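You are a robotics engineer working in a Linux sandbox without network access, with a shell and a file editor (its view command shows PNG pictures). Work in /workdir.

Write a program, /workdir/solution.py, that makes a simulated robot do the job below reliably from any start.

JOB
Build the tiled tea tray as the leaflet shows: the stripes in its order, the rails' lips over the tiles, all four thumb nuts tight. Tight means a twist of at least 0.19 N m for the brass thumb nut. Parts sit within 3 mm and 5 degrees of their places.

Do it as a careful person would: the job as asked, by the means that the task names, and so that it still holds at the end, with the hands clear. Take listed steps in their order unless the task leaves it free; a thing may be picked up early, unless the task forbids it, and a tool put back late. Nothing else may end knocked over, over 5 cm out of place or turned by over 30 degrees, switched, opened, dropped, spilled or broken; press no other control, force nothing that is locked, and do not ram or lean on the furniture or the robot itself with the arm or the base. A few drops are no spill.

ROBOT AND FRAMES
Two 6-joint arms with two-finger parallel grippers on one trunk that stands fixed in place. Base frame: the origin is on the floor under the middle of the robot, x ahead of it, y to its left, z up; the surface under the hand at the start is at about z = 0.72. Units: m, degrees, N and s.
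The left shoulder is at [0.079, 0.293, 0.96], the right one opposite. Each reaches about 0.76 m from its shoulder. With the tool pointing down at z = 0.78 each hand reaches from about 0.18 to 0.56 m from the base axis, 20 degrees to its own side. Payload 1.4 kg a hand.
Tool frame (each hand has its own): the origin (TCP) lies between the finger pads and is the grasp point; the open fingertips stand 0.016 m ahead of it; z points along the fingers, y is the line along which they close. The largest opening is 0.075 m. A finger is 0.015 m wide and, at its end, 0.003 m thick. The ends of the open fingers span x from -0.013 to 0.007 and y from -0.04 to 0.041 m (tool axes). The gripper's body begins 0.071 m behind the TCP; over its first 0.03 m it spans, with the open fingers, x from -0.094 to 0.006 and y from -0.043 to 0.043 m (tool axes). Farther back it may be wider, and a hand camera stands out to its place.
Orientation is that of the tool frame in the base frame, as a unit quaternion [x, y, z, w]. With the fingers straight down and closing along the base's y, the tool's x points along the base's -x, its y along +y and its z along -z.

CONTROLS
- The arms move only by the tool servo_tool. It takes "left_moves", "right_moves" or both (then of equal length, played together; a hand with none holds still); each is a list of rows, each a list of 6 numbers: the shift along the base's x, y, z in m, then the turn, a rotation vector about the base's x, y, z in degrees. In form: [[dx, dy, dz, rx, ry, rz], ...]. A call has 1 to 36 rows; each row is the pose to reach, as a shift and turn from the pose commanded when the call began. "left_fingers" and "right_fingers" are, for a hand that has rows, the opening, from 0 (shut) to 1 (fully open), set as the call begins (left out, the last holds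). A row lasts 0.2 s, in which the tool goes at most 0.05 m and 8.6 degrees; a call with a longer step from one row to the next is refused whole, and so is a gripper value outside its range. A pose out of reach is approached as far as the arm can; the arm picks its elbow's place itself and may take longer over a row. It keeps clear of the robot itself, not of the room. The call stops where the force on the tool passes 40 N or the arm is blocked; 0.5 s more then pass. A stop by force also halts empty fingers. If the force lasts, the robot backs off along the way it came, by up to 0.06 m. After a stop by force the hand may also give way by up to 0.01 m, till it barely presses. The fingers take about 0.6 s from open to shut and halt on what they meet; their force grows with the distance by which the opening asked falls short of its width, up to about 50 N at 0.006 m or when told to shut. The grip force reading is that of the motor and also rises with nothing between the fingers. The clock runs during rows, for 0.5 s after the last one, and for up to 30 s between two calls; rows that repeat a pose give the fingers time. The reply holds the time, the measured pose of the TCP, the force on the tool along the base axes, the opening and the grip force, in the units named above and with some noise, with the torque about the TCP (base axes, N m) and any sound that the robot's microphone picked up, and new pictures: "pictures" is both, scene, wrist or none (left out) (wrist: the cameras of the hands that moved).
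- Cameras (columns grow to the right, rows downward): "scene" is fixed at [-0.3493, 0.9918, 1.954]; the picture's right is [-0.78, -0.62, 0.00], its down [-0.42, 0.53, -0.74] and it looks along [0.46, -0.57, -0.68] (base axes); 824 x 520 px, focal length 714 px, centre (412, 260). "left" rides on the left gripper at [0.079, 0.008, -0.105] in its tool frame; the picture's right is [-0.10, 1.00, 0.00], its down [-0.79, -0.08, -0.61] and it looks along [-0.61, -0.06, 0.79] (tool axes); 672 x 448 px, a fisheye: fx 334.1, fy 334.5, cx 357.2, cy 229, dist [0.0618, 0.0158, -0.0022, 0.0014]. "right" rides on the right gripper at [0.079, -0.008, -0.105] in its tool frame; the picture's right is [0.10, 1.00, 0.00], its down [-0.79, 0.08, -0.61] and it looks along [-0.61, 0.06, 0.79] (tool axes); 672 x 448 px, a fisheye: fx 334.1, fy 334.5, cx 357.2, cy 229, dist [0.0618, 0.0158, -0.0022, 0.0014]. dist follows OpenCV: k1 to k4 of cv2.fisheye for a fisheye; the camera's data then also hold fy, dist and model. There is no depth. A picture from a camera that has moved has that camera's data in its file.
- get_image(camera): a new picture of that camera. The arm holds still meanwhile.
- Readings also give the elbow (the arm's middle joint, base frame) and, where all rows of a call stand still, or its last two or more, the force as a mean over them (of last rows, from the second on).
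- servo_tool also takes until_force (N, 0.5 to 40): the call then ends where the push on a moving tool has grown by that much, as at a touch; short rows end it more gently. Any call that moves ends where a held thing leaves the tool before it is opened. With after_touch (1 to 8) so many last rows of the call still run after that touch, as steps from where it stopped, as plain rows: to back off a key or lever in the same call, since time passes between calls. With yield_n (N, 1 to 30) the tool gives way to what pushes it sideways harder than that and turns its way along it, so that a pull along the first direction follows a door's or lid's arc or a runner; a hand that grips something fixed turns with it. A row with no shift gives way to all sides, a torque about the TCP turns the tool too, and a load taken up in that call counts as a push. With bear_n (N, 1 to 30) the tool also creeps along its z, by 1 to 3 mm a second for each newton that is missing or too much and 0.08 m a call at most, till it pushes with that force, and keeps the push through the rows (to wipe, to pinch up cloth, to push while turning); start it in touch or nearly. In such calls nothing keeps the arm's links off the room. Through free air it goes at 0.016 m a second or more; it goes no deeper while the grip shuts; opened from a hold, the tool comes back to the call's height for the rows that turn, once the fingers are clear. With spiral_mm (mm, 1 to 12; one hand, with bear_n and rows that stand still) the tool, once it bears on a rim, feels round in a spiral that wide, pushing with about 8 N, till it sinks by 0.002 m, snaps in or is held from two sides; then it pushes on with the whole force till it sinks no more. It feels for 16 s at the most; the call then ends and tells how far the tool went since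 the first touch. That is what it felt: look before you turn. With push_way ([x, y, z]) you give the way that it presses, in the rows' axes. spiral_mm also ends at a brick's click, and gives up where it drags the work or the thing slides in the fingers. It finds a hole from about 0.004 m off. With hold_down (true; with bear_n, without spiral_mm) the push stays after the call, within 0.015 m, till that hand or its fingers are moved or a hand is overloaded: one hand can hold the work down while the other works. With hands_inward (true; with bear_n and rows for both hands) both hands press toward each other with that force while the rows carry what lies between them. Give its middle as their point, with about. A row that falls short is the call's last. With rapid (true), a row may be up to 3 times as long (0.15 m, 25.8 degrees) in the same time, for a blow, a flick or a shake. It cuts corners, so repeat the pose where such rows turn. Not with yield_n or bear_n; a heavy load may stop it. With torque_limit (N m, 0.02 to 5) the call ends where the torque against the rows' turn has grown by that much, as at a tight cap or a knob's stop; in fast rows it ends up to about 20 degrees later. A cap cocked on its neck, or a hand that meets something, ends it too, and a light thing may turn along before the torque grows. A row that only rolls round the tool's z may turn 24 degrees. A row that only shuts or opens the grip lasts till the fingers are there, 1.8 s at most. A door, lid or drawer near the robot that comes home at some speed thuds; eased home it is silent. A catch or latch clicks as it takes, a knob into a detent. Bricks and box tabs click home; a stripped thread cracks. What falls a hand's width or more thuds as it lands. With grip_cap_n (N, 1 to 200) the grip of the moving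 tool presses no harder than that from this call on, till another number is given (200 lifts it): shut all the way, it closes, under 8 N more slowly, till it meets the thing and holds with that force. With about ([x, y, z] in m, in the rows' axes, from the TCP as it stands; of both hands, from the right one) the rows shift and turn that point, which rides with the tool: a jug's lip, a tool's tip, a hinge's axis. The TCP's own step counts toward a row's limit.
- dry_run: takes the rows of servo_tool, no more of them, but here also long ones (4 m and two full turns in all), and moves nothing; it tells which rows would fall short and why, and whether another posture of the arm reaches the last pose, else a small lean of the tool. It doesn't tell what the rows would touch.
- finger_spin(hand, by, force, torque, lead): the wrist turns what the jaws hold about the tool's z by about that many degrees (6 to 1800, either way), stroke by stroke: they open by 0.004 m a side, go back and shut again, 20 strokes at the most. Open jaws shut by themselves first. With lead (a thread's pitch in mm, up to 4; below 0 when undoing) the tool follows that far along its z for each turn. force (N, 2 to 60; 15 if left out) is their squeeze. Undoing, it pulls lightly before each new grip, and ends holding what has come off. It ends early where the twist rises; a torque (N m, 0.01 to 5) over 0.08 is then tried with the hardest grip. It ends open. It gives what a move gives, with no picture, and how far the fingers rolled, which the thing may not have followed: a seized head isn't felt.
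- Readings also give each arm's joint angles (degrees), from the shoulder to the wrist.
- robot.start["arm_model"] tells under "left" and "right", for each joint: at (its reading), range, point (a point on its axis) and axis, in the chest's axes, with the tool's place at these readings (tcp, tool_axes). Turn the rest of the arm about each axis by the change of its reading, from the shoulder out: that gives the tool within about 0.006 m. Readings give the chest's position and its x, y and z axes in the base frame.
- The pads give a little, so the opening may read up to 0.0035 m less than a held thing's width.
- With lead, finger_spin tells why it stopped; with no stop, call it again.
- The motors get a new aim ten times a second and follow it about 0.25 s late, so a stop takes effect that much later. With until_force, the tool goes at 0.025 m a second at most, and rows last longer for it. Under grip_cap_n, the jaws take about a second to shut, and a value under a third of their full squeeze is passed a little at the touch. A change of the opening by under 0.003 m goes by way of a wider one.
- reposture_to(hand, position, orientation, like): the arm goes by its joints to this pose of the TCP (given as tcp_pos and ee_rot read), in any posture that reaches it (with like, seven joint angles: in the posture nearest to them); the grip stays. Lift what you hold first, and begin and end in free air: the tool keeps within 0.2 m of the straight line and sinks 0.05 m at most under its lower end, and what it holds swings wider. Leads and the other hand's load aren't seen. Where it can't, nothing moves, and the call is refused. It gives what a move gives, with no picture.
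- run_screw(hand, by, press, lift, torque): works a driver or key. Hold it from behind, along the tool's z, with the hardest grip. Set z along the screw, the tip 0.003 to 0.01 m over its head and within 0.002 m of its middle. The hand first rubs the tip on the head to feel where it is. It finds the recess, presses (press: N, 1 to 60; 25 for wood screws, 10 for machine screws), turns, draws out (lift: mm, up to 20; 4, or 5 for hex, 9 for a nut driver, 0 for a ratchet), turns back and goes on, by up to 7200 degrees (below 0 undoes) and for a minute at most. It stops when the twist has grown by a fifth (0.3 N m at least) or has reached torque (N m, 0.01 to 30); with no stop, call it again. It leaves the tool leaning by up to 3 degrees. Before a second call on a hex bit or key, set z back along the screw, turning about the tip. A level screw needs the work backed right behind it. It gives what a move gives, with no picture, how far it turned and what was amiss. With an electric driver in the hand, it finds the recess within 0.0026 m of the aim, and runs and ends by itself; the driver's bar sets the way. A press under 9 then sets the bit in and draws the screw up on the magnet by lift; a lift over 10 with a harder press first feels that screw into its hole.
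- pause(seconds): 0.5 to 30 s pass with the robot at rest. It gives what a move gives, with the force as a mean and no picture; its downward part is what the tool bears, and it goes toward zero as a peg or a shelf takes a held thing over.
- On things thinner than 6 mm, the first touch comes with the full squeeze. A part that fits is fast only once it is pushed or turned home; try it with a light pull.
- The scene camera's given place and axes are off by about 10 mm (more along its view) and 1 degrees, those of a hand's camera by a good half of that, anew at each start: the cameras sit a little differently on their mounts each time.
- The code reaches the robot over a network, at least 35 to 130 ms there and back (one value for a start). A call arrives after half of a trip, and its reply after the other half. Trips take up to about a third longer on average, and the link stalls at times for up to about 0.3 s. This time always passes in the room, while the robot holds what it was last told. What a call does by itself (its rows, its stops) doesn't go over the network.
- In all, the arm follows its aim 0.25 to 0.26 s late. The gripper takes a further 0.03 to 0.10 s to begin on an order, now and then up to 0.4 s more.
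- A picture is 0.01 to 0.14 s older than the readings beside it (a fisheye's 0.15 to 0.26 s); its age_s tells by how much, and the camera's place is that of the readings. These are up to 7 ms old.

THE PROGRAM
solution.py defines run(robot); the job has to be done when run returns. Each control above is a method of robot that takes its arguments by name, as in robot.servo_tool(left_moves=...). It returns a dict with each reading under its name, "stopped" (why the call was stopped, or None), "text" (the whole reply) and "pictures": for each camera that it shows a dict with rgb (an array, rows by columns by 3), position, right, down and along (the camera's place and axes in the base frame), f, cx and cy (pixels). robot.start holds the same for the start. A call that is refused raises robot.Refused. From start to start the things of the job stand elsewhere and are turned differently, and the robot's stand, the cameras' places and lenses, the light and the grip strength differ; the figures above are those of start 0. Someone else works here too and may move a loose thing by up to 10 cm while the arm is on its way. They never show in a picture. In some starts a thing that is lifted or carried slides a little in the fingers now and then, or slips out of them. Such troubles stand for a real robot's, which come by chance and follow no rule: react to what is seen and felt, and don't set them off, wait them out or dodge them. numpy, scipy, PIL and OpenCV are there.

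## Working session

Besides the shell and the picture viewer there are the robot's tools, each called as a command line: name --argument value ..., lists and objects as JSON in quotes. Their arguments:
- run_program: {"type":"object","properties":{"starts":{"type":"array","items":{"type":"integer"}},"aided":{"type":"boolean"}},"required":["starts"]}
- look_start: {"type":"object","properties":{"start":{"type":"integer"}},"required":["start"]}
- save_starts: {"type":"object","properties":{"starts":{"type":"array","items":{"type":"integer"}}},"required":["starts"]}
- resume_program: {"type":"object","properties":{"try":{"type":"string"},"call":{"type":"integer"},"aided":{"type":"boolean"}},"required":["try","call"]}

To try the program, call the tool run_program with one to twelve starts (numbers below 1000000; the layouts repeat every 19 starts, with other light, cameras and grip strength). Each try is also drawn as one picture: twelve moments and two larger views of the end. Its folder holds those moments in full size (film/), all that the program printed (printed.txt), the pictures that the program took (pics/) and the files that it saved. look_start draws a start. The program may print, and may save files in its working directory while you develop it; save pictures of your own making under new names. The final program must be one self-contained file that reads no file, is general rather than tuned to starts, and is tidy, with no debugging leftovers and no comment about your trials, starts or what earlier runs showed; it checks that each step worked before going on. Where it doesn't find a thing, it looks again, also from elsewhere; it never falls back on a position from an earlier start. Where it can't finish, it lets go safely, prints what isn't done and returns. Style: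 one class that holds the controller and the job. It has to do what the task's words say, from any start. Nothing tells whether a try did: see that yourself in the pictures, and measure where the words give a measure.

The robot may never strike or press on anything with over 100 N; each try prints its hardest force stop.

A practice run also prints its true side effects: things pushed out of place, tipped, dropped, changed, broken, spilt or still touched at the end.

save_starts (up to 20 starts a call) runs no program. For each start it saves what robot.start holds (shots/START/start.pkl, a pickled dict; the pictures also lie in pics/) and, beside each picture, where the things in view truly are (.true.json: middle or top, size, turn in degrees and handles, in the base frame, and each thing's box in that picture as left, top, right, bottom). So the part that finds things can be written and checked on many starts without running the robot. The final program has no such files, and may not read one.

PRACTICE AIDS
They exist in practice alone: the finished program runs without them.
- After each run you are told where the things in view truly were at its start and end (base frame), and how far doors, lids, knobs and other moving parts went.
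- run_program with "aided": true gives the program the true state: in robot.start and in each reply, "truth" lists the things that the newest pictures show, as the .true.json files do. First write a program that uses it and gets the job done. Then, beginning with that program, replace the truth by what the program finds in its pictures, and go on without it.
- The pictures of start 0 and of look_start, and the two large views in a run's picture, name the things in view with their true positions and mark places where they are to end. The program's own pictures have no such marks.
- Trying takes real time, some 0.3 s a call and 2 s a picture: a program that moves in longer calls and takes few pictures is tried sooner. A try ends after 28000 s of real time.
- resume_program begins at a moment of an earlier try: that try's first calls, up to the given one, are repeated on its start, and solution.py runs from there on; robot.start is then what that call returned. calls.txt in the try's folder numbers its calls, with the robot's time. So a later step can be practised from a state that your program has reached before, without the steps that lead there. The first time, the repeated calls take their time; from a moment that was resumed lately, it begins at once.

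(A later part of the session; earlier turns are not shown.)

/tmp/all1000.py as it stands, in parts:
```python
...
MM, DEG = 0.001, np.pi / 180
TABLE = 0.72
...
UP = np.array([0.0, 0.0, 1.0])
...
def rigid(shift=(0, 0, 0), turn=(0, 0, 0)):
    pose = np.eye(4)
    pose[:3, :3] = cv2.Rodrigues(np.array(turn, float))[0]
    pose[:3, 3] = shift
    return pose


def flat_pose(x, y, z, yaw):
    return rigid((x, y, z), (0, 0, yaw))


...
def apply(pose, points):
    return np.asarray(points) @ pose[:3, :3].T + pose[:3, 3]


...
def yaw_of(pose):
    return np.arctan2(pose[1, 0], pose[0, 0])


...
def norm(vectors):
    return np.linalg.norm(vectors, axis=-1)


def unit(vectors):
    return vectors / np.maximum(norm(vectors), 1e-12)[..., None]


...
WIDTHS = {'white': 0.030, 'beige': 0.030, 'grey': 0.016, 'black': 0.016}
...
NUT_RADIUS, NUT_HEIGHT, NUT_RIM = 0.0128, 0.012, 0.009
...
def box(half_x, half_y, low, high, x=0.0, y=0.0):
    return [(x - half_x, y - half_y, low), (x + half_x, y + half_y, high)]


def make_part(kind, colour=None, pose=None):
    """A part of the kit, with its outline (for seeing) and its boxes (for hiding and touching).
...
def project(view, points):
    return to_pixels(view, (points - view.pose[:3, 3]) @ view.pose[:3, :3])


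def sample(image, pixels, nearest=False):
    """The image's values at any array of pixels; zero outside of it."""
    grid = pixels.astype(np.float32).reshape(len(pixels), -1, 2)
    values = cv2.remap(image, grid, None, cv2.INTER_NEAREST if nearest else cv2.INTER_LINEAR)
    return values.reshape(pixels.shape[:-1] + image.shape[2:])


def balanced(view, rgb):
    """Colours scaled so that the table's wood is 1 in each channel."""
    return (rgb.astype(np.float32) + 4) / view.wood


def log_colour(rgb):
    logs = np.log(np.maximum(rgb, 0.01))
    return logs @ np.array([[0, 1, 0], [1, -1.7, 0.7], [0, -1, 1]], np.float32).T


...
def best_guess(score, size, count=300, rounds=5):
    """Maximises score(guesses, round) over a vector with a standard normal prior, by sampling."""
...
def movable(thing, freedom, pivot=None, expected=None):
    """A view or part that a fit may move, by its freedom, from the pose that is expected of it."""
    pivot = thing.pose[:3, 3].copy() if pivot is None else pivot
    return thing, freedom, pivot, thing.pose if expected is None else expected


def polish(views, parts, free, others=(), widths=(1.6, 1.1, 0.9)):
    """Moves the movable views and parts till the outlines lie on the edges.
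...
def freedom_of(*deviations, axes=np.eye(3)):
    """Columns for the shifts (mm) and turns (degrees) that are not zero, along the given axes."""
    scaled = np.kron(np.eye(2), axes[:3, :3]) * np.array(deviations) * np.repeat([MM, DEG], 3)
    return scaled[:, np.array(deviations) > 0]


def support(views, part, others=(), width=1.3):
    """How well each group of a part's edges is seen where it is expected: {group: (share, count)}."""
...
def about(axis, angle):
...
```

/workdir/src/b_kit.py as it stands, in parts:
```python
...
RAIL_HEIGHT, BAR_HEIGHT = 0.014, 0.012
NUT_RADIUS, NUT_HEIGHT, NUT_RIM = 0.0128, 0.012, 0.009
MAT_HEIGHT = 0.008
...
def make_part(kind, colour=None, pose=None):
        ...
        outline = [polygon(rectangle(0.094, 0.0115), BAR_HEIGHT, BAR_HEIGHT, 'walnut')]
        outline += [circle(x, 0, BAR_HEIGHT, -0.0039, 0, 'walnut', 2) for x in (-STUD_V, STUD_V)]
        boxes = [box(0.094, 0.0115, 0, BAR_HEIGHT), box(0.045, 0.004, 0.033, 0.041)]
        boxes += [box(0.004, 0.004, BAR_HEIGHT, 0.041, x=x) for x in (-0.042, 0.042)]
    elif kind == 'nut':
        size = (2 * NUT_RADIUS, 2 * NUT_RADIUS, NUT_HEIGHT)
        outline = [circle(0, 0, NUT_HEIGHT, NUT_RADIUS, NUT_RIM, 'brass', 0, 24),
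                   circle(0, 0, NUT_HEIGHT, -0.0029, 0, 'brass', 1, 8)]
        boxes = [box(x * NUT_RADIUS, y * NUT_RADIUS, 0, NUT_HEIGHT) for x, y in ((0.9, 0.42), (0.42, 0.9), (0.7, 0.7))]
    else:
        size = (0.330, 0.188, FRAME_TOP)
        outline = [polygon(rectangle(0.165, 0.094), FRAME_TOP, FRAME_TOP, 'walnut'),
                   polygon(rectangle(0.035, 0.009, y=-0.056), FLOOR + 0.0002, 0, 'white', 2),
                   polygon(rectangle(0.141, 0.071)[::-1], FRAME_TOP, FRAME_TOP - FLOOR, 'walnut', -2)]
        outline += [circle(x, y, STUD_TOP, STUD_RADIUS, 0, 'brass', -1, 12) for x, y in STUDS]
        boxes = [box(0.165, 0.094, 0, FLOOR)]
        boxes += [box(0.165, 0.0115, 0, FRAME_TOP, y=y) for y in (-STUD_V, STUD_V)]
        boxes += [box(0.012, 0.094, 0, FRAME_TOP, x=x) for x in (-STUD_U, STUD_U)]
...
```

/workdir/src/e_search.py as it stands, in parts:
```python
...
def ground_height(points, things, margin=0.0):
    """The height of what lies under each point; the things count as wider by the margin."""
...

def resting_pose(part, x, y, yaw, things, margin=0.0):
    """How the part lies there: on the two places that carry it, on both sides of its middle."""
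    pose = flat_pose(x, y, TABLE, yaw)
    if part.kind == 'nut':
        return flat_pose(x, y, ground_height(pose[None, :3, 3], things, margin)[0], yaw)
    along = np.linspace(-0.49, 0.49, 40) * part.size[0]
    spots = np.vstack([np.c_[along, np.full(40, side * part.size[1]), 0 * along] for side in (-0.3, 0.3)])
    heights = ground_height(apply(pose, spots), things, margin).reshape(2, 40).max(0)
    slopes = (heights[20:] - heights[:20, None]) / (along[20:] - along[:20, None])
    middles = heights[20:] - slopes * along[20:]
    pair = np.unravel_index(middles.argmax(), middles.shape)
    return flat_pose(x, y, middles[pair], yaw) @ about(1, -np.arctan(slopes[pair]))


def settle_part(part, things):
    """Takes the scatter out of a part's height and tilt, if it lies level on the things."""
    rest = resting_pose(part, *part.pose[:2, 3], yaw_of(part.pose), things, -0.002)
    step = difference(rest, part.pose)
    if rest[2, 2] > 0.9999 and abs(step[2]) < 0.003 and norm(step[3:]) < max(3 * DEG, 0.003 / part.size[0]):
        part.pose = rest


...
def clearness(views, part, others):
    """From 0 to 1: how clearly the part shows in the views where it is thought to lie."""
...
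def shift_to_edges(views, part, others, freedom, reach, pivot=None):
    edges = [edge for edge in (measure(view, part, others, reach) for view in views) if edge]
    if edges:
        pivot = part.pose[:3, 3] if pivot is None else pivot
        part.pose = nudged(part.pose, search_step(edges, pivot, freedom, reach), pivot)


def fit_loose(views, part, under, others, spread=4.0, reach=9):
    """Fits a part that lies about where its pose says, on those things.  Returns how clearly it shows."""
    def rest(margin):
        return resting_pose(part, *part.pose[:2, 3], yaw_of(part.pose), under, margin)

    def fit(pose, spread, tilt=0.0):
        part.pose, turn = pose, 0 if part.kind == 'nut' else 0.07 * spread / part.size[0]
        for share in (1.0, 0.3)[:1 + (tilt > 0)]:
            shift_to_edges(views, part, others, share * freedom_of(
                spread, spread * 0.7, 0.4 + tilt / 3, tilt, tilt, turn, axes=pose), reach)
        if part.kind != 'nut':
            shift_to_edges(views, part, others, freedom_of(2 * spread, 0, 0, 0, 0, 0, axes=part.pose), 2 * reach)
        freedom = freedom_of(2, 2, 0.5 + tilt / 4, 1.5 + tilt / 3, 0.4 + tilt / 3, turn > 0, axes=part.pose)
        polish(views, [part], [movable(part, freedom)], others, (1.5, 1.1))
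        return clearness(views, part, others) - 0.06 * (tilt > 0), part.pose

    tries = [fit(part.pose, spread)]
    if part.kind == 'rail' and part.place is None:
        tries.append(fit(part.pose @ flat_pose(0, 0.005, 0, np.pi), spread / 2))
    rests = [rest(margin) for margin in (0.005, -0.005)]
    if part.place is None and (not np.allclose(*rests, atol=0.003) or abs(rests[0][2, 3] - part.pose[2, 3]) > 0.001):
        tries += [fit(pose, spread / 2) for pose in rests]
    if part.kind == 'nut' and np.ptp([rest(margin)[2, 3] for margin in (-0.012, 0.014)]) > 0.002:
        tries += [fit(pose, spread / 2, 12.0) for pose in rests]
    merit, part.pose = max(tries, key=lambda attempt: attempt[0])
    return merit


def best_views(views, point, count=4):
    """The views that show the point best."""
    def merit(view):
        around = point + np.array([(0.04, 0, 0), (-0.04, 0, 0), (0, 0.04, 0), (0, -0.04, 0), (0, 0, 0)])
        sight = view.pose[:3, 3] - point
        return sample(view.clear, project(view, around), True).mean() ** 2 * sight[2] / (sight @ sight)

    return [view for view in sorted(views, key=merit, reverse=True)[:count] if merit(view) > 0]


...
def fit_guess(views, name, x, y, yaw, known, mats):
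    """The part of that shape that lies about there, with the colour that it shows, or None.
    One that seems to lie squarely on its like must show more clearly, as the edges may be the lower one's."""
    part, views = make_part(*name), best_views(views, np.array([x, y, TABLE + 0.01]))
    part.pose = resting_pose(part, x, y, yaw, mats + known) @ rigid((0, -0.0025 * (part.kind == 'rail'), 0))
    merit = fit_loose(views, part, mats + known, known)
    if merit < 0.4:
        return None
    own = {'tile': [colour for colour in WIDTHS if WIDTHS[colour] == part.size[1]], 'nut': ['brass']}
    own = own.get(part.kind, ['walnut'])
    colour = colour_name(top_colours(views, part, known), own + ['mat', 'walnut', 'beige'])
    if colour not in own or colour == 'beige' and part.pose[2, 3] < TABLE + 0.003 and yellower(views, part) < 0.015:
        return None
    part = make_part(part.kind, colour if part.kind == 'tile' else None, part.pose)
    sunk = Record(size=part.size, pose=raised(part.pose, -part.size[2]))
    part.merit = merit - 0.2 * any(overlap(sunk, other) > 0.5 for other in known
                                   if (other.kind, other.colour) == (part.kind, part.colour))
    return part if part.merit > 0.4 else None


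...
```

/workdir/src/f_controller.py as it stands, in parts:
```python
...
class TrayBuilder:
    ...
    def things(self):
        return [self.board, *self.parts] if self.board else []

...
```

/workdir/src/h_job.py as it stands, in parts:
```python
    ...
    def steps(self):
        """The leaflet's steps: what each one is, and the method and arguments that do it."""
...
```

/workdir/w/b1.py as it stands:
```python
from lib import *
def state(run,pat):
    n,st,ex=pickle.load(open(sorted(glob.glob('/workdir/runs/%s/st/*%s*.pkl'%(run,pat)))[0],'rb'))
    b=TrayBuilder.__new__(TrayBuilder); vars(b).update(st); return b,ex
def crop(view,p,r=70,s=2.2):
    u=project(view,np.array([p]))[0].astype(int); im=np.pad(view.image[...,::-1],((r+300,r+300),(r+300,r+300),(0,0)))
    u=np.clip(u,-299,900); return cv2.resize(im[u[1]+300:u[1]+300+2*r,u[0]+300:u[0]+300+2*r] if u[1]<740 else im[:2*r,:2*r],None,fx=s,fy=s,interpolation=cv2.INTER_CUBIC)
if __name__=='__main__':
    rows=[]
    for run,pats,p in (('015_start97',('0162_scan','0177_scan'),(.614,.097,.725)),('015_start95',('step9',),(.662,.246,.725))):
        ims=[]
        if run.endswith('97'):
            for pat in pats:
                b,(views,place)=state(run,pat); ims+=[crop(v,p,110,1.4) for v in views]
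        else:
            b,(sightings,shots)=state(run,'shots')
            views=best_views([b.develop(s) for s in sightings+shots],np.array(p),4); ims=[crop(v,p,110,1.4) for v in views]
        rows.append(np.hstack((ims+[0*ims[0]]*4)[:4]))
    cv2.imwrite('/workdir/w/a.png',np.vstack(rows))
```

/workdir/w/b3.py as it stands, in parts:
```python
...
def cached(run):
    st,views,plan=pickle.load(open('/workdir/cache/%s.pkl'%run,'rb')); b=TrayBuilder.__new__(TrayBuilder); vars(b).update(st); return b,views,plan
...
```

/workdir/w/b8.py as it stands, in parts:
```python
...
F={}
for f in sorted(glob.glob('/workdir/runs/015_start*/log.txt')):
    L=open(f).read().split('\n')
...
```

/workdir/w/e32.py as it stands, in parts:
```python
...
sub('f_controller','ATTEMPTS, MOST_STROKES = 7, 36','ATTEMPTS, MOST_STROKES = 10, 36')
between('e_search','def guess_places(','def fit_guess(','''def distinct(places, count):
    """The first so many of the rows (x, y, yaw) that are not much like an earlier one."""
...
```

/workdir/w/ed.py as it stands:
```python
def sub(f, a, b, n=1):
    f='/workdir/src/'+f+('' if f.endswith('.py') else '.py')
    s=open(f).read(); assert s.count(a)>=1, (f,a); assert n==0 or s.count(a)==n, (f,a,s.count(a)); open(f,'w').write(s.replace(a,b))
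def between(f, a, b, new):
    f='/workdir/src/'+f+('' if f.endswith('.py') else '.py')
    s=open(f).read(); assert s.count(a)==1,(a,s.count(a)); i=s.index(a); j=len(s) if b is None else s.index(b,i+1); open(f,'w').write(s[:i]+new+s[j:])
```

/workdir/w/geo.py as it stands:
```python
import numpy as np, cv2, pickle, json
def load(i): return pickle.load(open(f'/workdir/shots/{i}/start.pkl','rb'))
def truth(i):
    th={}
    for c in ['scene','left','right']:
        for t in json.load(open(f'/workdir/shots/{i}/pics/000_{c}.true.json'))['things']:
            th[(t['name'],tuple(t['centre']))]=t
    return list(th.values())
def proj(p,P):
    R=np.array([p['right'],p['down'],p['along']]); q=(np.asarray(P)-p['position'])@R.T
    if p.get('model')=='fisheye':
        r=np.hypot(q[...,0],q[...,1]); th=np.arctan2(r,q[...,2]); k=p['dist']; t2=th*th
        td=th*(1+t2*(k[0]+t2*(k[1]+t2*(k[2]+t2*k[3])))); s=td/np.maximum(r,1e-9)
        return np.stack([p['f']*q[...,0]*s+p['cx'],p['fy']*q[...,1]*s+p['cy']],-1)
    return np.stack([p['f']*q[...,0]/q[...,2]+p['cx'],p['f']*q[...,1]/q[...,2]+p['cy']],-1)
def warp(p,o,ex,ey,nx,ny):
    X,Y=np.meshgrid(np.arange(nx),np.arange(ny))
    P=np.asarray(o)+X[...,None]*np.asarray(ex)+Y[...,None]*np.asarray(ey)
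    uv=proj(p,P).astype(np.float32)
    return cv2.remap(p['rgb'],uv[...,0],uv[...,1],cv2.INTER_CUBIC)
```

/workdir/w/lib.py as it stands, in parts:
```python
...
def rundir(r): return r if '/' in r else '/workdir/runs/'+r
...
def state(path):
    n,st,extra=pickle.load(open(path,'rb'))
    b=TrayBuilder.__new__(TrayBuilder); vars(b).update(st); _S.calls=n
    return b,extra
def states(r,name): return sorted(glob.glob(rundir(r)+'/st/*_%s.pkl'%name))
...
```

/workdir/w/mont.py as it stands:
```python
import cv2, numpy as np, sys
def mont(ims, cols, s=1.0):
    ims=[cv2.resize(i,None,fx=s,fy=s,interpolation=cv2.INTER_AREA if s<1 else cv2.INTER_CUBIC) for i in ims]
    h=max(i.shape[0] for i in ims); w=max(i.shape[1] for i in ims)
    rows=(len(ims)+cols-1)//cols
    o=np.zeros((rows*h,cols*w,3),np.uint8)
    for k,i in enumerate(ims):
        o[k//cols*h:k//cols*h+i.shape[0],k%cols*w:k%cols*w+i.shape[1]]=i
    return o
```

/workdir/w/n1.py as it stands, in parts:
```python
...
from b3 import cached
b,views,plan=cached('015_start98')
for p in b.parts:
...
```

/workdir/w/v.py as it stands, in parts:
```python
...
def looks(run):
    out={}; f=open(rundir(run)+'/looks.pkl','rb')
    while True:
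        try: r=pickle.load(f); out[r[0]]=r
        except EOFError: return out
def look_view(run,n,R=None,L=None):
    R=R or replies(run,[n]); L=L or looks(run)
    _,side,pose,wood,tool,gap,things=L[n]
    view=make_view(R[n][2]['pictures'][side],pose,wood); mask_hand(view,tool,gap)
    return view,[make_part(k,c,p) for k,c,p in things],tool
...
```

```bash
cd /workdir/w && cat > c2.py <<'E'
from lib import *
from v import looks, look_view
from b1 import crop
CASES=[('015_start98',517,(.2915,-.316,.728)),('015_start98',518,(.2915,-.316,.728)),('015_start98',519,(.2915,-.316,.728)),('015_start98',525,(.2915,-.316,.728)),('015_start98',526,(.2915,-.316,.728)),('015_start98',527,(.2915,-.316,.728)),
('015_start98',535,(.395,.043,.75)),('015_start98',536,(.395,.043,.75)),('015_start98',538,(.395,.043,.75)),('015_start98',541,(.395,.043,.75)),('015_start98',542,(.395,.043,.75)),('015_start98',532,None)]
if __name__=='__main__':
    ims=[]
    for run,n,p in CASES:
        if n not in looks(run): continue
        view,parts,tool=look_view(run,n)
        p=apply(tool,(0,0,.014)) if p is None else np.array(p)
        d=norm(view.pose[:3,3]-p); r=int(334*.024/d); im=np.ascontiguousarray(cv2.resize(crop(view,p,r,4),(240,240))); cv2.putText(im,str(n),(5,20),0,.7,(255,0,255),2); ims.append(im)
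    for run in ('015_start100','015_start101'):
        for l in open(rundir(run)+'/log.txt'):
            if 'PLAN nut' in l and len(ims)<18:
                n=int(l.split()[0]); p=np.array([float(x) for x in l.split('[')[1].split(']')[0].split()[:3]])/1000+(0,0,.006)
                view,parts,tool=look_view(run,n); d=norm(view.pose[:3,3]-p); r=int(334*.024/d); ims.append(cv2.resize(crop(view,p,r,4),(240,240)))
    cv2.imwrite('a.png',mont(ims,6))
E
OMP_NUM_THREADS=1 python c2.py
```

```text
(no output)
```

View /workdir/w/a.png

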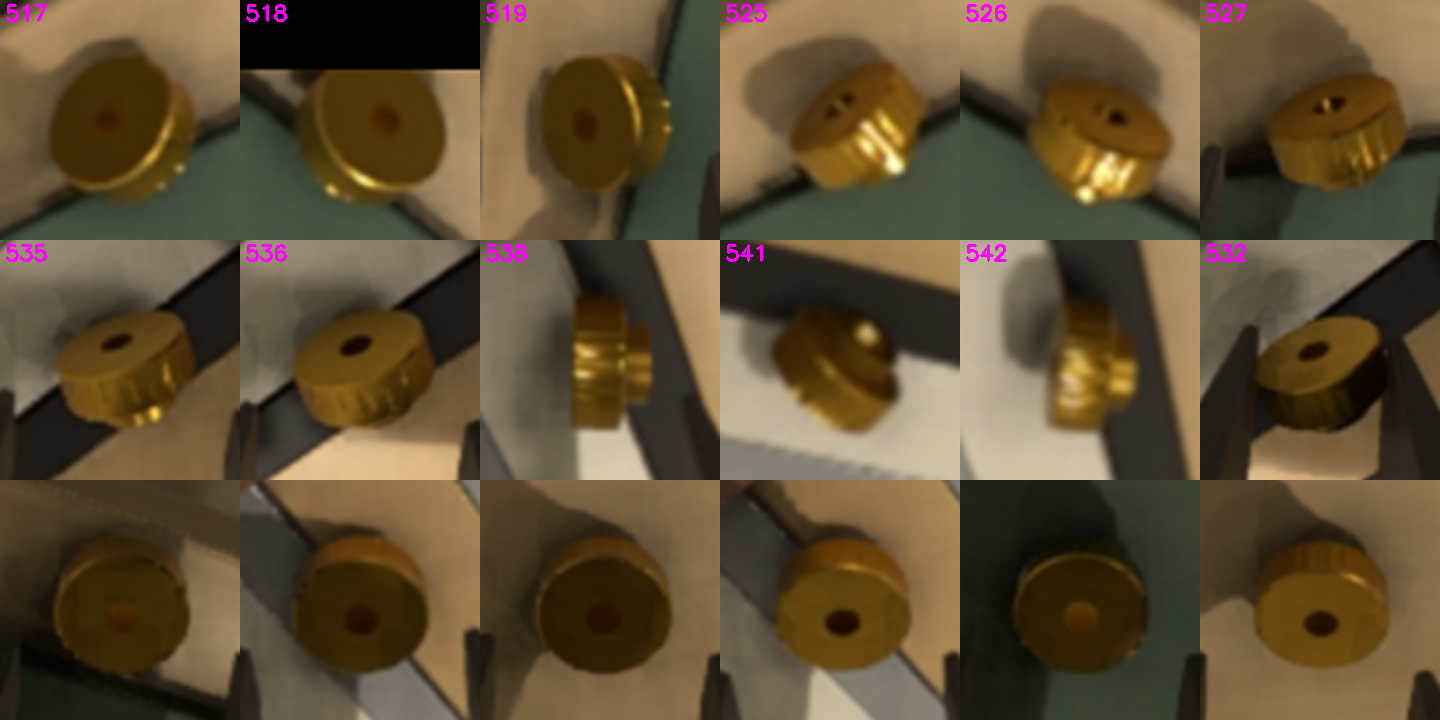

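```bash
cd /workdir/w && cat > c3.py <<'E'
from c2 import *
from b3 import cached
DIM=dict(R=.0128,rim=.009,r=.007,boss=.005)
def brassness(colour):
    return np.clip((-colour[...,2]-0.5*colour[...,1]-0.35)/0.3,0,1)
def brass_window(view, centre):
    sight=unit(centre-view.pose[:3,3]); right=unit(np.cross(view.pose[:3,1],sight)); steps=np.arange(-.023,.0231,.0012)
    points=(centre+steps[:,None,None]*np.cross(sight,right)+steps[:,None]*right).reshape(-1,3)
    pixels=project(view,points); colour=log_colour(balanced(view,sample(view.image,pixels)))
    vote=(2*brassness(colour)-1)*sample(view.clear,pixels,True)*(colour[:,0]>-2.3)*(colour[:,0]<.6)
    return Record(points=points,rays=unit(points-view.pose[:3,3]),vote=vote,rgb=sample(view.image,pixels))
def covers(w,centres,axes,grow=0.0,D=DIM):
    m=w.points.mean(0); p=(w.points-m).astype(np.float32); d=w.rays.astype(np.float32); c=(centres-m).astype(np.float32); n=axes.astype(np.float32)
    s=n@p.T-(n*c).sum(1)[:,None]; ds=n@d.T+1e-7
    a=1-ds*ds+1e-6; b=(p*d).sum(1)-c@d.T-s*ds; q=(p*p).sum(1)-2*c@p.T+(c*c).sum(1)[:,None]-s*s; hit=False
    for radius,low,high in ((D['R'],-D['rim']/2,D['rim']/2),(D['r'],-D['rim']/2-D['boss'],0)):
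        t1,t2=(low-grow-s)/ds,(high+grow-s)/ds; t=np.clip(-b/a,np.minimum(t1,t2),np.maximum(t1,t2))
        hit=hit|(q+t*(2*b+a*t)<(radius+grow)**2)
    return hit
def axis_of(g):
    a=norm(g); return np.c_[unit(g)*np.sin(a)[:,None],np.cos(a)]
def search(views,centre,D=DIM,zs=.004):
    W=[brass_window(v,centre) for v in views]
    def poses(g): return centre+g[:,:3]*(.004,.004,zs),axis_of(g[:,3:]*.9)
    def score(g,_): c,n=poses(g); return sum(covers(w,c,n,0,D)@w.vote for w in W)/len(W)-.7*(g*g).sum(1)
    g=best_guess(score,5,300,7); c,n=poses(g[None]); return c[0],n[0],W,score(g[None],0)[0]
def quality(W,c,n):
    q=[]
    for w in W:
        i,m,o=(covers(w,c[None],n[None],g)[0] for g in (-.002,0,.002)); q.append((w.vote[m&~i].sum()-w.vote[o&~m].sum())/max(np.abs(w.vote[o&~i]).sum(),1))
    return np.array(q)
def pic(w,c,n,D=DIM):
    k=int(np.sqrt(len(w.vote))); im=cv2.resize(w.rgb.reshape(k,k,3)[...,::-1],(156,156),interpolation=cv2.INTER_CUBIC); v=cv2.resize(((w.vote.reshape(k,k)+1)*127).astype(np.uint8),(156,156),interpolation=0)
    m=cv2.resize(covers(w,c[None],n[None],0,D).reshape(k,k).astype(np.uint8)*255,(156,156))>127; cs,_=cv2.findContours(m.astype(np.uint8),cv2.RETR_LIST,cv2.CHAIN_APPROX_NONE)
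    v=np.dstack([v]*3); cv2.drawContours(v,cs,-1,(0,0,255),1); return np.vstack([im,v])
def ang(n): return 'tilt %.0f az %.0f'%(np.arccos(n[2])/DEG,np.arctan2(n[1],n[0])/DEG)
if __name__=='__main__':
    ims=[]
    for calls,p in (((517,518),(.2915,-.316,.732)),((519,),(.2915,-.316,.732)),((525,526),(.2915,-.316,.732)),((527,),(.2915,-.316,.732)),((535,536),(.395,.043,.753)),((538,),(.395,.043,.753)),((541,542),(.395,.043,.753)),((535,538,541,542),(.395,.043,.753))):
        vs=[look_view('015_start98',n)[0] for n in calls]; t=time.time(); c,n,W,s=search(vs,np.array(p))
        print(calls,c*1000,ang(n),'%.0f'%s,quality(W,c,n),'%.1fs'%(time.time()-t)); ims+=[pic(w,c,n) for w in W]
    cv2.imwrite('a.png',mont(ims,8))
E
OMP_NUM_THREADS=1 python c3.py
```

```text
(517, 518) [ 291.5  -315.31  730.88] tilt 20 az 111 314 [0.88 0.85] 0.8s
(519,) [ 291.7  -316.03  728.47] tilt 42 az 180 351 [0.98] 0.4s
(525, 526) [ 291.1  -312.9   731.65] tilt 89 az -176 226 [0.8  0.87] 0.7s
(527,) [ 290.19 -313.56  733.19] tilt 93 az -170 284 [0.91] 0.4s
(535, 536) [394.35  43.21 751.81] tilt 90 az -110 287 [0.94 0.94] 0.7s
(538,) [395.07  41.88 749.99] tilt 91 az -112 189 [0.98] 0.3s
(541, 542) [394.78  42.8  751.38] tilt 92 az -102 148 [0.59 0.77] 0.7s
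(535, 538, 541, 542) [394.27  42.99 751.52] tilt 93 az -107 186 [0.89 0.93 0.62 0.7 ] 1.3s
```

View /workdir/w/a.png

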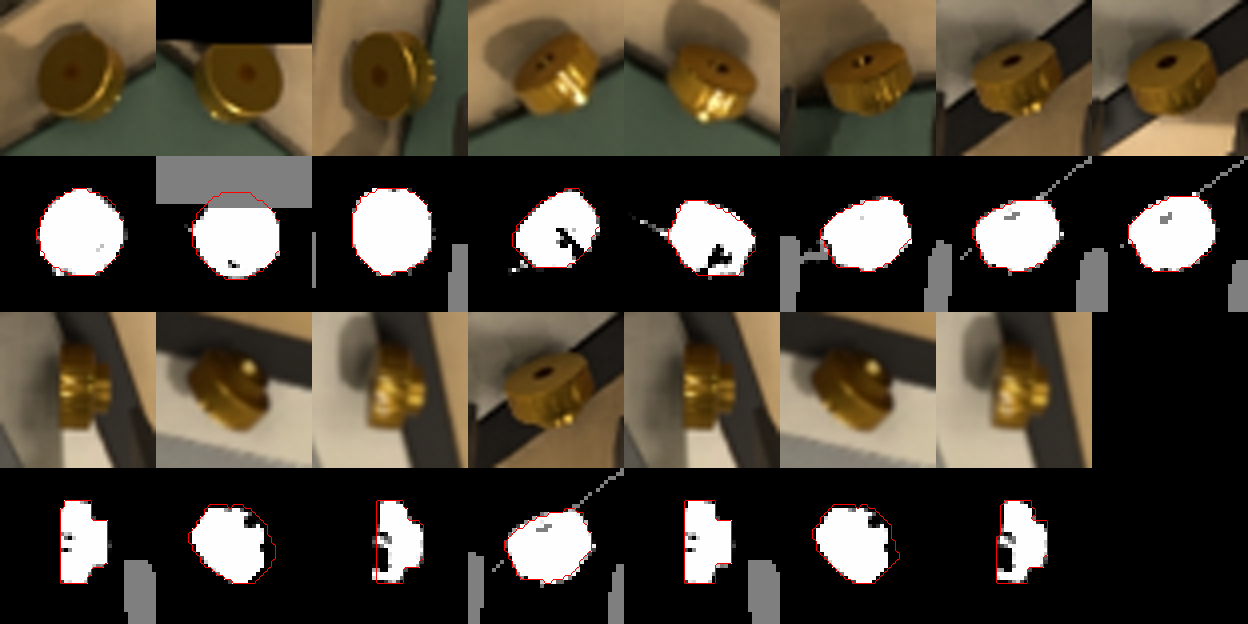

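```bash
cd /workdir/w && grep -h "NUT reference" ../runs/015_start*/log.txt | awk '{printf "%s ", $5}'; echo; grep -h -A4 "TWIST" ../runs/015_start*/log.txt | grep " NUT " | awk '{printf "%s ", $7}'; echo; cat > c4.py <<'E'
from c3 import *
import c3
def fine(view, centre):
    sight=unit(centre-view.pose[:3,3]); right=unit(np.cross(view.pose[:3,1],sight)); steps=np.arange(-.019,.0191,.0004)
    points=(centre+steps[:,None,None]*np.cross(sight,right)+steps[:,None]*right).reshape(-1,3)
    pixels=project(view,points); colour=log_colour(balanced(view,sample(view.image,pixels)))
    b=np.clip((-colour[:,2]-.5*colour[:,1]-.3)/.6,0,1)
    return Record(points=points,rays=unit(points-view.pose[:3,3]),vote=(2*b-1)*(colour[:,0]>-2.3)*(colour[:,0]<.2))
for n,c,t,az in ((538,(.39507,.0419,.7528),91,-112),(535,(.39435,.0432,.7528),90,-110),(527,(.2902,-.3136,.7328),93,-170)):
    v=look_view('015_start98',n)[0]; c=np.array(c); w=fine(v,c); g0=np.array([np.cos(az*DEG),np.sin(az*DEG)])*t*DEG
    def D(g): return dict(R=.0128,rim=.009+g[5]*.001,r=.007+g[6]*.001,boss=.005+g[7]*.001)
    def score(G,_): return np.array([(covers(w,c[None]+g[:3]*.002,axis_of(g0[None]+g[3:5]*.05),0,D(g))@w.vote)[0] for g in G])-(G*G).sum(1)
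    g=best_guess(score,8,200,8); print(n,{k:round(x*1000,1) for k,x in D(g).items()},g[:3]*2)
E
OMP_NUM_THREADS=1 python c4.py
```

```text
1.77 2.51 2.45 1.06 1.83 0.74 1.57 -0.38 0.96 1.09 2.45 1.37 1.85 
2.5] 3.5] 1.8] 1.7] 2.5] 2.5] 1.6] 1.3] 3.7] 1.9] 1.6] 2.7] 2.2] 
538 {'R': 12.8, 'rim': np.float64(8.7), 'r': np.float64(6.9), 'boss': np.float64(5.0)} [-0.59  0.24 -2.55]
535 {'R': 12.8, 'rim': np.float64(8.8), 'r': np.float64(7.5), 'boss': np.float64(5.1)} [ 0.23  0.68 -2.75]
527 {'R': 12.8, 'rim': np.float64(8.6), 'r': np.float64(7.5), 'boss': np.float64(4.8)} [ 1.37  0.22 -2.22]
```

```bash
cd /workdir/w && cat > e33.py <<'E'
from ed import *
sub('b_kit','NUT_RADIUS, NUT_HEIGHT, NUT_RIM = 0.0128, 0.012, 0.009','NUT_RADIUS, NUT_HEIGHT, NUT_RIM, NUT_BOSS = 0.0128, 0.014, 0.009, 0.007  # the boss, below the rim, by its radius\nNUT_MIDDLE = NUT_HEIGHT - NUT_RIM / 2')
sub('b_kit','''        boxes = [box(x * NUT_RADIUS, y * NUT_RADIUS, 0, NUT_HEIGHT) for x, y in ((0.9, 0.42), (0.42, 0.9), (0.7, 0.7))]
''','''        boxes = [box(x * NUT_RADIUS, y * NUT_RADIUS, 0.002, NUT_HEIGHT) for x, y in ((0.9, 0.42), (0.42, 0.9), (0.7, 0.7))]
''')
between('e_search','def fit_loose(','def best_views(','''def brass_window(view, centre):
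    """Lines of sight round a point, each with its vote from -1 to 1 for brass."""
    sight, steps = unit(centre - view.pose[:3, 3]), np.arange(-0.021, 0.0211, 0.0014)
    right = unit(np.cross(view.pose[:3, 1], sight))
    offsets = (steps[:, None, None] * np.cross(sight, right) + steps[:, None] * right).reshape(-1, 3)
    pixels = project(view, centre + offsets)
    colour = log_colour(balanced(view, sample(view.image, pixels)))
    votes = np.clip((-colour[:, 2] - colour[:, 1] / 2 - 0.5) / 0.15, -1, 1)
    votes *= sample(view.clear, pixels, True) * (colour[:, 0] > -2.3) * (colour[:, 0] < 0.4)
    return Record(centre=centre, offsets=np.float32(offsets), votes=votes,
                  rays=np.float32(unit(centre + offsets - view.pose[:3, 3])))


def meets_nut(window, middles, axes, margin=0.0):
    """For each nut, given by the middle of its rim and its axis: which of the window's lines meet it."""
    points, rays, middles, axes = window.offsets, window.rays, np.float32(middles - window.centre), np.float32(axes)
    height, climb = axes @ points.T - (axes * middles).sum(1)[:, None], axes @ rays.T + 1e-7
    a, b = 1.000001 - climb ** 2, (points * rays).sum(1) - middles @ rays.T - height * climb
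    c = (points ** 2).sum(1) - 2 * middles @ points.T + (middles ** 2).sum(1)[:, None] - height ** 2
    met = False
    for radius, low, high in ((NUT_RADIUS, -NUT_RIM / 2, NUT_RIM / 2), (NUT_BOSS, -NUT_MIDDLE, 0)):
        ends = (low - margin - height) / climb, (high + margin - height) / climb
        nearest = np.clip(-b / a, np.minimum(*ends), np.maximum(*ends))
        met = met | (c + nearest * (2 * b + a * nearest) < (radius + margin) ** 2)
    return met


def nut_depth(upness):
    """How far a nut reaches below the middle of its rim, by the upward part of its axis."""
    slant = np.sqrt(np.maximum(1 - upness ** 2, 0))
    return np.maximum(NUT_RADIUS * slant + NUT_RIM / 2 * np.abs(upness), NUT_BOSS * slant + NUT_MIDDLE * upness)


def nut_merit(views, windows, nut, others):
    """From 0 to 1: how well the nut's rim and hole lie on edges, and its shape on the brass."""
    middle, axis, fits = apply(nut.pose, [NUT_MIDDLE * UP]), nut.pose[None, :3, 2], []
    for window in windows:
        core, body, hull = (meets_nut(window, middle, axis, margin)[0] for margin in (-0.003, 0, 0.003))
        fits.append((window.votes[body & ~core].sum() - window.votes[hull & ~body].sum()) / max((hull & ~core).sum(), 1))
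    groups = support(views, nut, others)
    rim, hole = (groups.get(group, groups.get(0, (0, 0)))[0] for group in (0, 1))
    return (0.15 + 0.55 * rim + 0.3 * hole) * np.clip(np.mean(fits) + 0.15, 0, 1.05)


def leaning_poses(windows, ground):
    """Poses in which a nut that leans any way on that ground best covers the brass."""
    poses = []
    for heading in np.arange(5) * 72 * DEG:
        def nuts(guesses):
            tilts = 55 * DEG * about(2, heading)[:2, 0] + 22 * DEG * guesses[:, 2:]
            axes = np.c_[unit(tilts) * np.sin(norm(tilts))[:, None], np.cos(norm(tilts))]
            return np.c_[windows[0].centre[:2] + 0.003 * guesses[:, :2], ground + nut_depth(axes[:, 2])], axes

        def score(guesses, _):
            votes = np.mean([meets_nut(window, *nuts(guesses)) @ window.votes for window in windows], 0)
            return votes - 1.5 * (guesses ** 2).sum(1)

        (middle,), (axis,) = nuts(best_guess(score, 4, 60)[None])
        poses.append(rigid(middle - NUT_MIDDLE * axis, unit(np.cross(UP, axis)) * np.arccos(axis[2])))
    return poses


def fit_nut(views, nut, under, others, spread, reach):
    """Fits a loose nut, which may stand upright, lean on an edge or lie on its rim.  Returns its merit."""
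    x, y, _ = middle = apply(nut.pose, NUT_MIDDLE * UP)
    windows, tries = [brass_window(view, middle) for view in views], []
    if not any((window.votes > 0).sum() > 60 for window in windows):
        return 0.0
    grounds = sorted({round(ground_height(middle[None], under, margin)[0], 3) for margin in (-0.012, 0, 0.005)})
    for ground in grounds:
        nut.pose = flat_pose(x, y, ground, 0)
        shift_to_edges(views, nut, others, freedom_of(spread, spread, 0.4, 0, 0, 0), reach)
        polish(views, [nut], [movable(nut, freedom_of(2, 2, 0.5, 0, 0, 0))], others, (1.5, 1.1))
        tries.append((nut_merit(views, windows, nut, others), nut.pose))
    if max(merit for merit, _ in tries) < 0.72:
        for nut.pose in [pose for ground in grounds for pose in leaning_poses(windows[:3], ground)]:
            freedom = freedom_of(1, 1, 0.7, 5, 5, 0, axes=nut.pose)
            polish(views, [nut], [movable(nut, freedom, apply(nut.pose, NUT_MIDDLE * UP))], others, (2, 1.3))
            tries.append((nut_merit(views, windows, nut, others) - 0.05 - (nut.pose[2, 2] > np.cos(15 * DEG)), nut.pose))
    merit, nut.pose = max(tries, key=lambda attempt: attempt[0])
    return merit


def fit_loose(views, part, under, others, spread=4.0, reach=9):
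    """Fits a part that lies about where its pose says, on those things.  Returns how clearly it shows."""
    def fit(pose, spread):
        part.pose, turn = pose, 0.07 * spread / part.size[0]
        shift_to_edges(views, part, others, freedom_of(spread, spread * 0.7, 0.4, 0, 0, turn, axes=pose), reach)
        shift_to_edges(views, part, others, freedom_of(2 * spread, 0, 0, 0, 0, 0, axes=part.pose), 2 * reach)
        freedom = freedom_of(2, 2, 0.5, 1.5 + 4 * (abs(pose[2, 1]) > 0.1), 0.4, 1, axes=part.pose)
        polish(views, [part], [movable(part, freedom)], others, (1.5, 1.1))
        return clearness(views, part, others), part.pose

    if part.kind == 'nut':
        return fit_nut(views, part, under, others, spread, reach)
    tries = [fit(part.pose, spread)]
    if part.place is None:
        if part.kind == 'rail':
            tries.append(fit(part.pose @ flat_pose(0, 0.005, 0, np.pi), spread / 2))
        found, tried = part.pose, [part.pose]
        for margin, rolls in itertools.product((0.005, -0.005, 0.0), (False, True)):
            pose = resting_pose(part, *found[:2, 3], yaw_of(found), under, margin, rolls)
            if all(np.abs(pose - other)[2] @ (*part.size[:2] / 2, 0, 1) > 0.0012 for other in tried):
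                tried.append(pose)
                merit, pose = fit(pose, spread / 2)
                tries.append((merit - 0.05 * rolls, pose))
    merit, part.pose = max(tries, key=lambda attempt: attempt[0])
    return merit


''')
between('e_search','def resting_pose(','def settle_part(','''def resting_pose(part, x, y, yaw, things, margin=0.0, rolls=False):
    """How the part lies there: on the two places that carry it, on both sides of its middle.
    If it rolls, it also leans sideways as far as that lowers it."""
    pose = flat_pose(x, y, TABLE, yaw)
    if part.kind == 'nut':
        return flat_pose(x, y, ground_height(pose[None, :3, 3], things, margin)[0], yaw)
    along = np.linspace(-0.49, 0.49, 40) * part.size[0]
    across = (np.linspace(-0.46, 0.46, 9) if rolls else np.array([-0.3, 0.3])) * part.size[1]
    spots = np.stack(np.broadcast_arrays(along, across[:, None], 0.0), -1).reshape(-1, 3)
    ground, poses = ground_height(apply(pose, spots), things, margin).reshape(len(across), 40), []
    for roll in np.arange(-36, 37, 4) * DEG if rolls else (0,):
        heights = (ground - across[:, None] * np.tan(roll)).max(0)
        slopes = (heights[20:] - heights[:20, None]) / (along[20:] - along[:20, None])
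        middles = heights[20:] - slopes * along[20:]
        pair = np.unravel_index(middles.argmax(), middles.shape)
        poses.append(flat_pose(x, y, middles[pair], yaw) @ about(1, -np.arctan(slopes[pair])) @ about(0, roll))
    return min(poses, key=lambda pose: pose[2, 3])


''')
sub('e_search','''    if merit < 0.4:
        return None
    own = {'tile': [colour for colour in WIDTHS if WIDTHS[colour] == part.size[1]], 'nut': ['brass']}
    own = own.get(part.kind, ['walnut'])
''','''    if merit < 0.4:
        return None
    if part.kind == 'nut':
        part.merit = merit
        return part
    own = [colour for colour in WIDTHS if WIDTHS[colour] == part.size[1]] if part.kind == 'tile' else ['walnut']
''')
E
python e33.py; cat > c5.py <<'E'
from c3 import *
def show(p): return '%s %s'%(np.round(apply(p.pose,NUT_MIDDLE*UP)*1000,1),ang(p.pose[:3,2]))
import lib
b,views,plan=cached('015_start98')
for calls,p in (((517,518),(.2915,-.316,.72)),((519,),(.2915,-.316,.72)),((525,526),(.2915,-.316,.72)),((527,),(.2915,-.316,.72)),((535,),(.395,.043,.74)),((538,),(.395,.043,.74)),((541,542),(.395,.043,.74))):
    V=[look_view('015_start98',n) for n in calls]; t=time.time(); nut=make_part('nut',pose=flat_pose(*p,0))
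    m=fit_loose([v[0] for v in V],nut,b.mats+[q for q in V[0][1] if q.kind!='nut'],[]); print(calls,'%.2f'%m,show(nut),'%.1fs'%(time.time()-t))
for run in ('015_start100','015_start101','015_start105','015_start98'):
    mats=state(states(run,'step2')[0])[0].mats; out=[]
    for l in open(rundir(run)+'/log.txt'):
        if 'PLAN nut' in l:
            n=int(l.split()[0]); p=np.array([float(x) for x in l.split('[')[1].split(']')[0].split()[:3]])/1000
            view,parts,tool=look_view(run,n); nut=make_part('nut',pose=flat_pose(*p,0)); t=time.time()
            m=fit_loose([view],nut,mats+[q for q in parts if q.kind!='nut'],[],2.0,12); out.append('%d %.2f t%.0f %.1fs'%(n,m,np.arccos(min(1,nut.pose[2,2]))/DEG,time.time()-t))
    print(run,' | '.join(out))
E
sed -i 's/^def brass_window/def brass_window0/; s/W=\[brass_window(/W=[brass_window0(/' c3.py; sed -i 's/^from b1 import crop/from b1 import crop/' c2.py; OMP_NUM_THREADS=1 python c5.py
```

```text
(517, 518) 0.49 [ 291.1 -314.9  732.6] tilt 45 az -175 0.5s
(519,) 0.59 [ 291.4 -314.8  731.7] tilt 44 az 178 0.2s
(525, 526) 0.60 [ 290.8 -312.7  731.7] tilt 89 az -174 0.4s
(527,) 0.53 [ 291.  -313.4  732.5] tilt 88 az -169 0.2s
(535,) 0.59 [393.8  42.6 752.5] tilt 89 az -108 0.4s
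(538,) 0.52 [397.9  41.  743.1] tilt 90 az -111 0.4s
(541, 542) 0.38 [394.   43.6 752.8] tilt 93 az -106 0.8s
015_start100 314 0.56 t0 0.2s | 323 0.61 t0 0.5s | 382 0.58 t0 0.2s | 394 0.85 t0 0.1s | 453 0.65 t0 0.2s | 511 0.82 t0 0.0s
015_start101 335 0.63 t0 0.2s | 390 0.62 t0 0.2s | 400 0.65 t0 0.4s | 460 0.64 t0 0.2s | 516 0.61 t0 0.2s
015_start105 491 0.48 t45 0.2s | 506 0.89 t0 0.0s | 576 0.64 t0 0.4s | 586 0.81 t0 0.1s
015_start98 333 0.65 t0 0.2s | 393 0.82 t0 0.0s | 403 0.65 t0 0.4s | 465 0.56 t0 0.2s | 519 0.60 t43 0.2s | 527 0.67 t91 0.2s | 549 0.59 t91 0.4s
```

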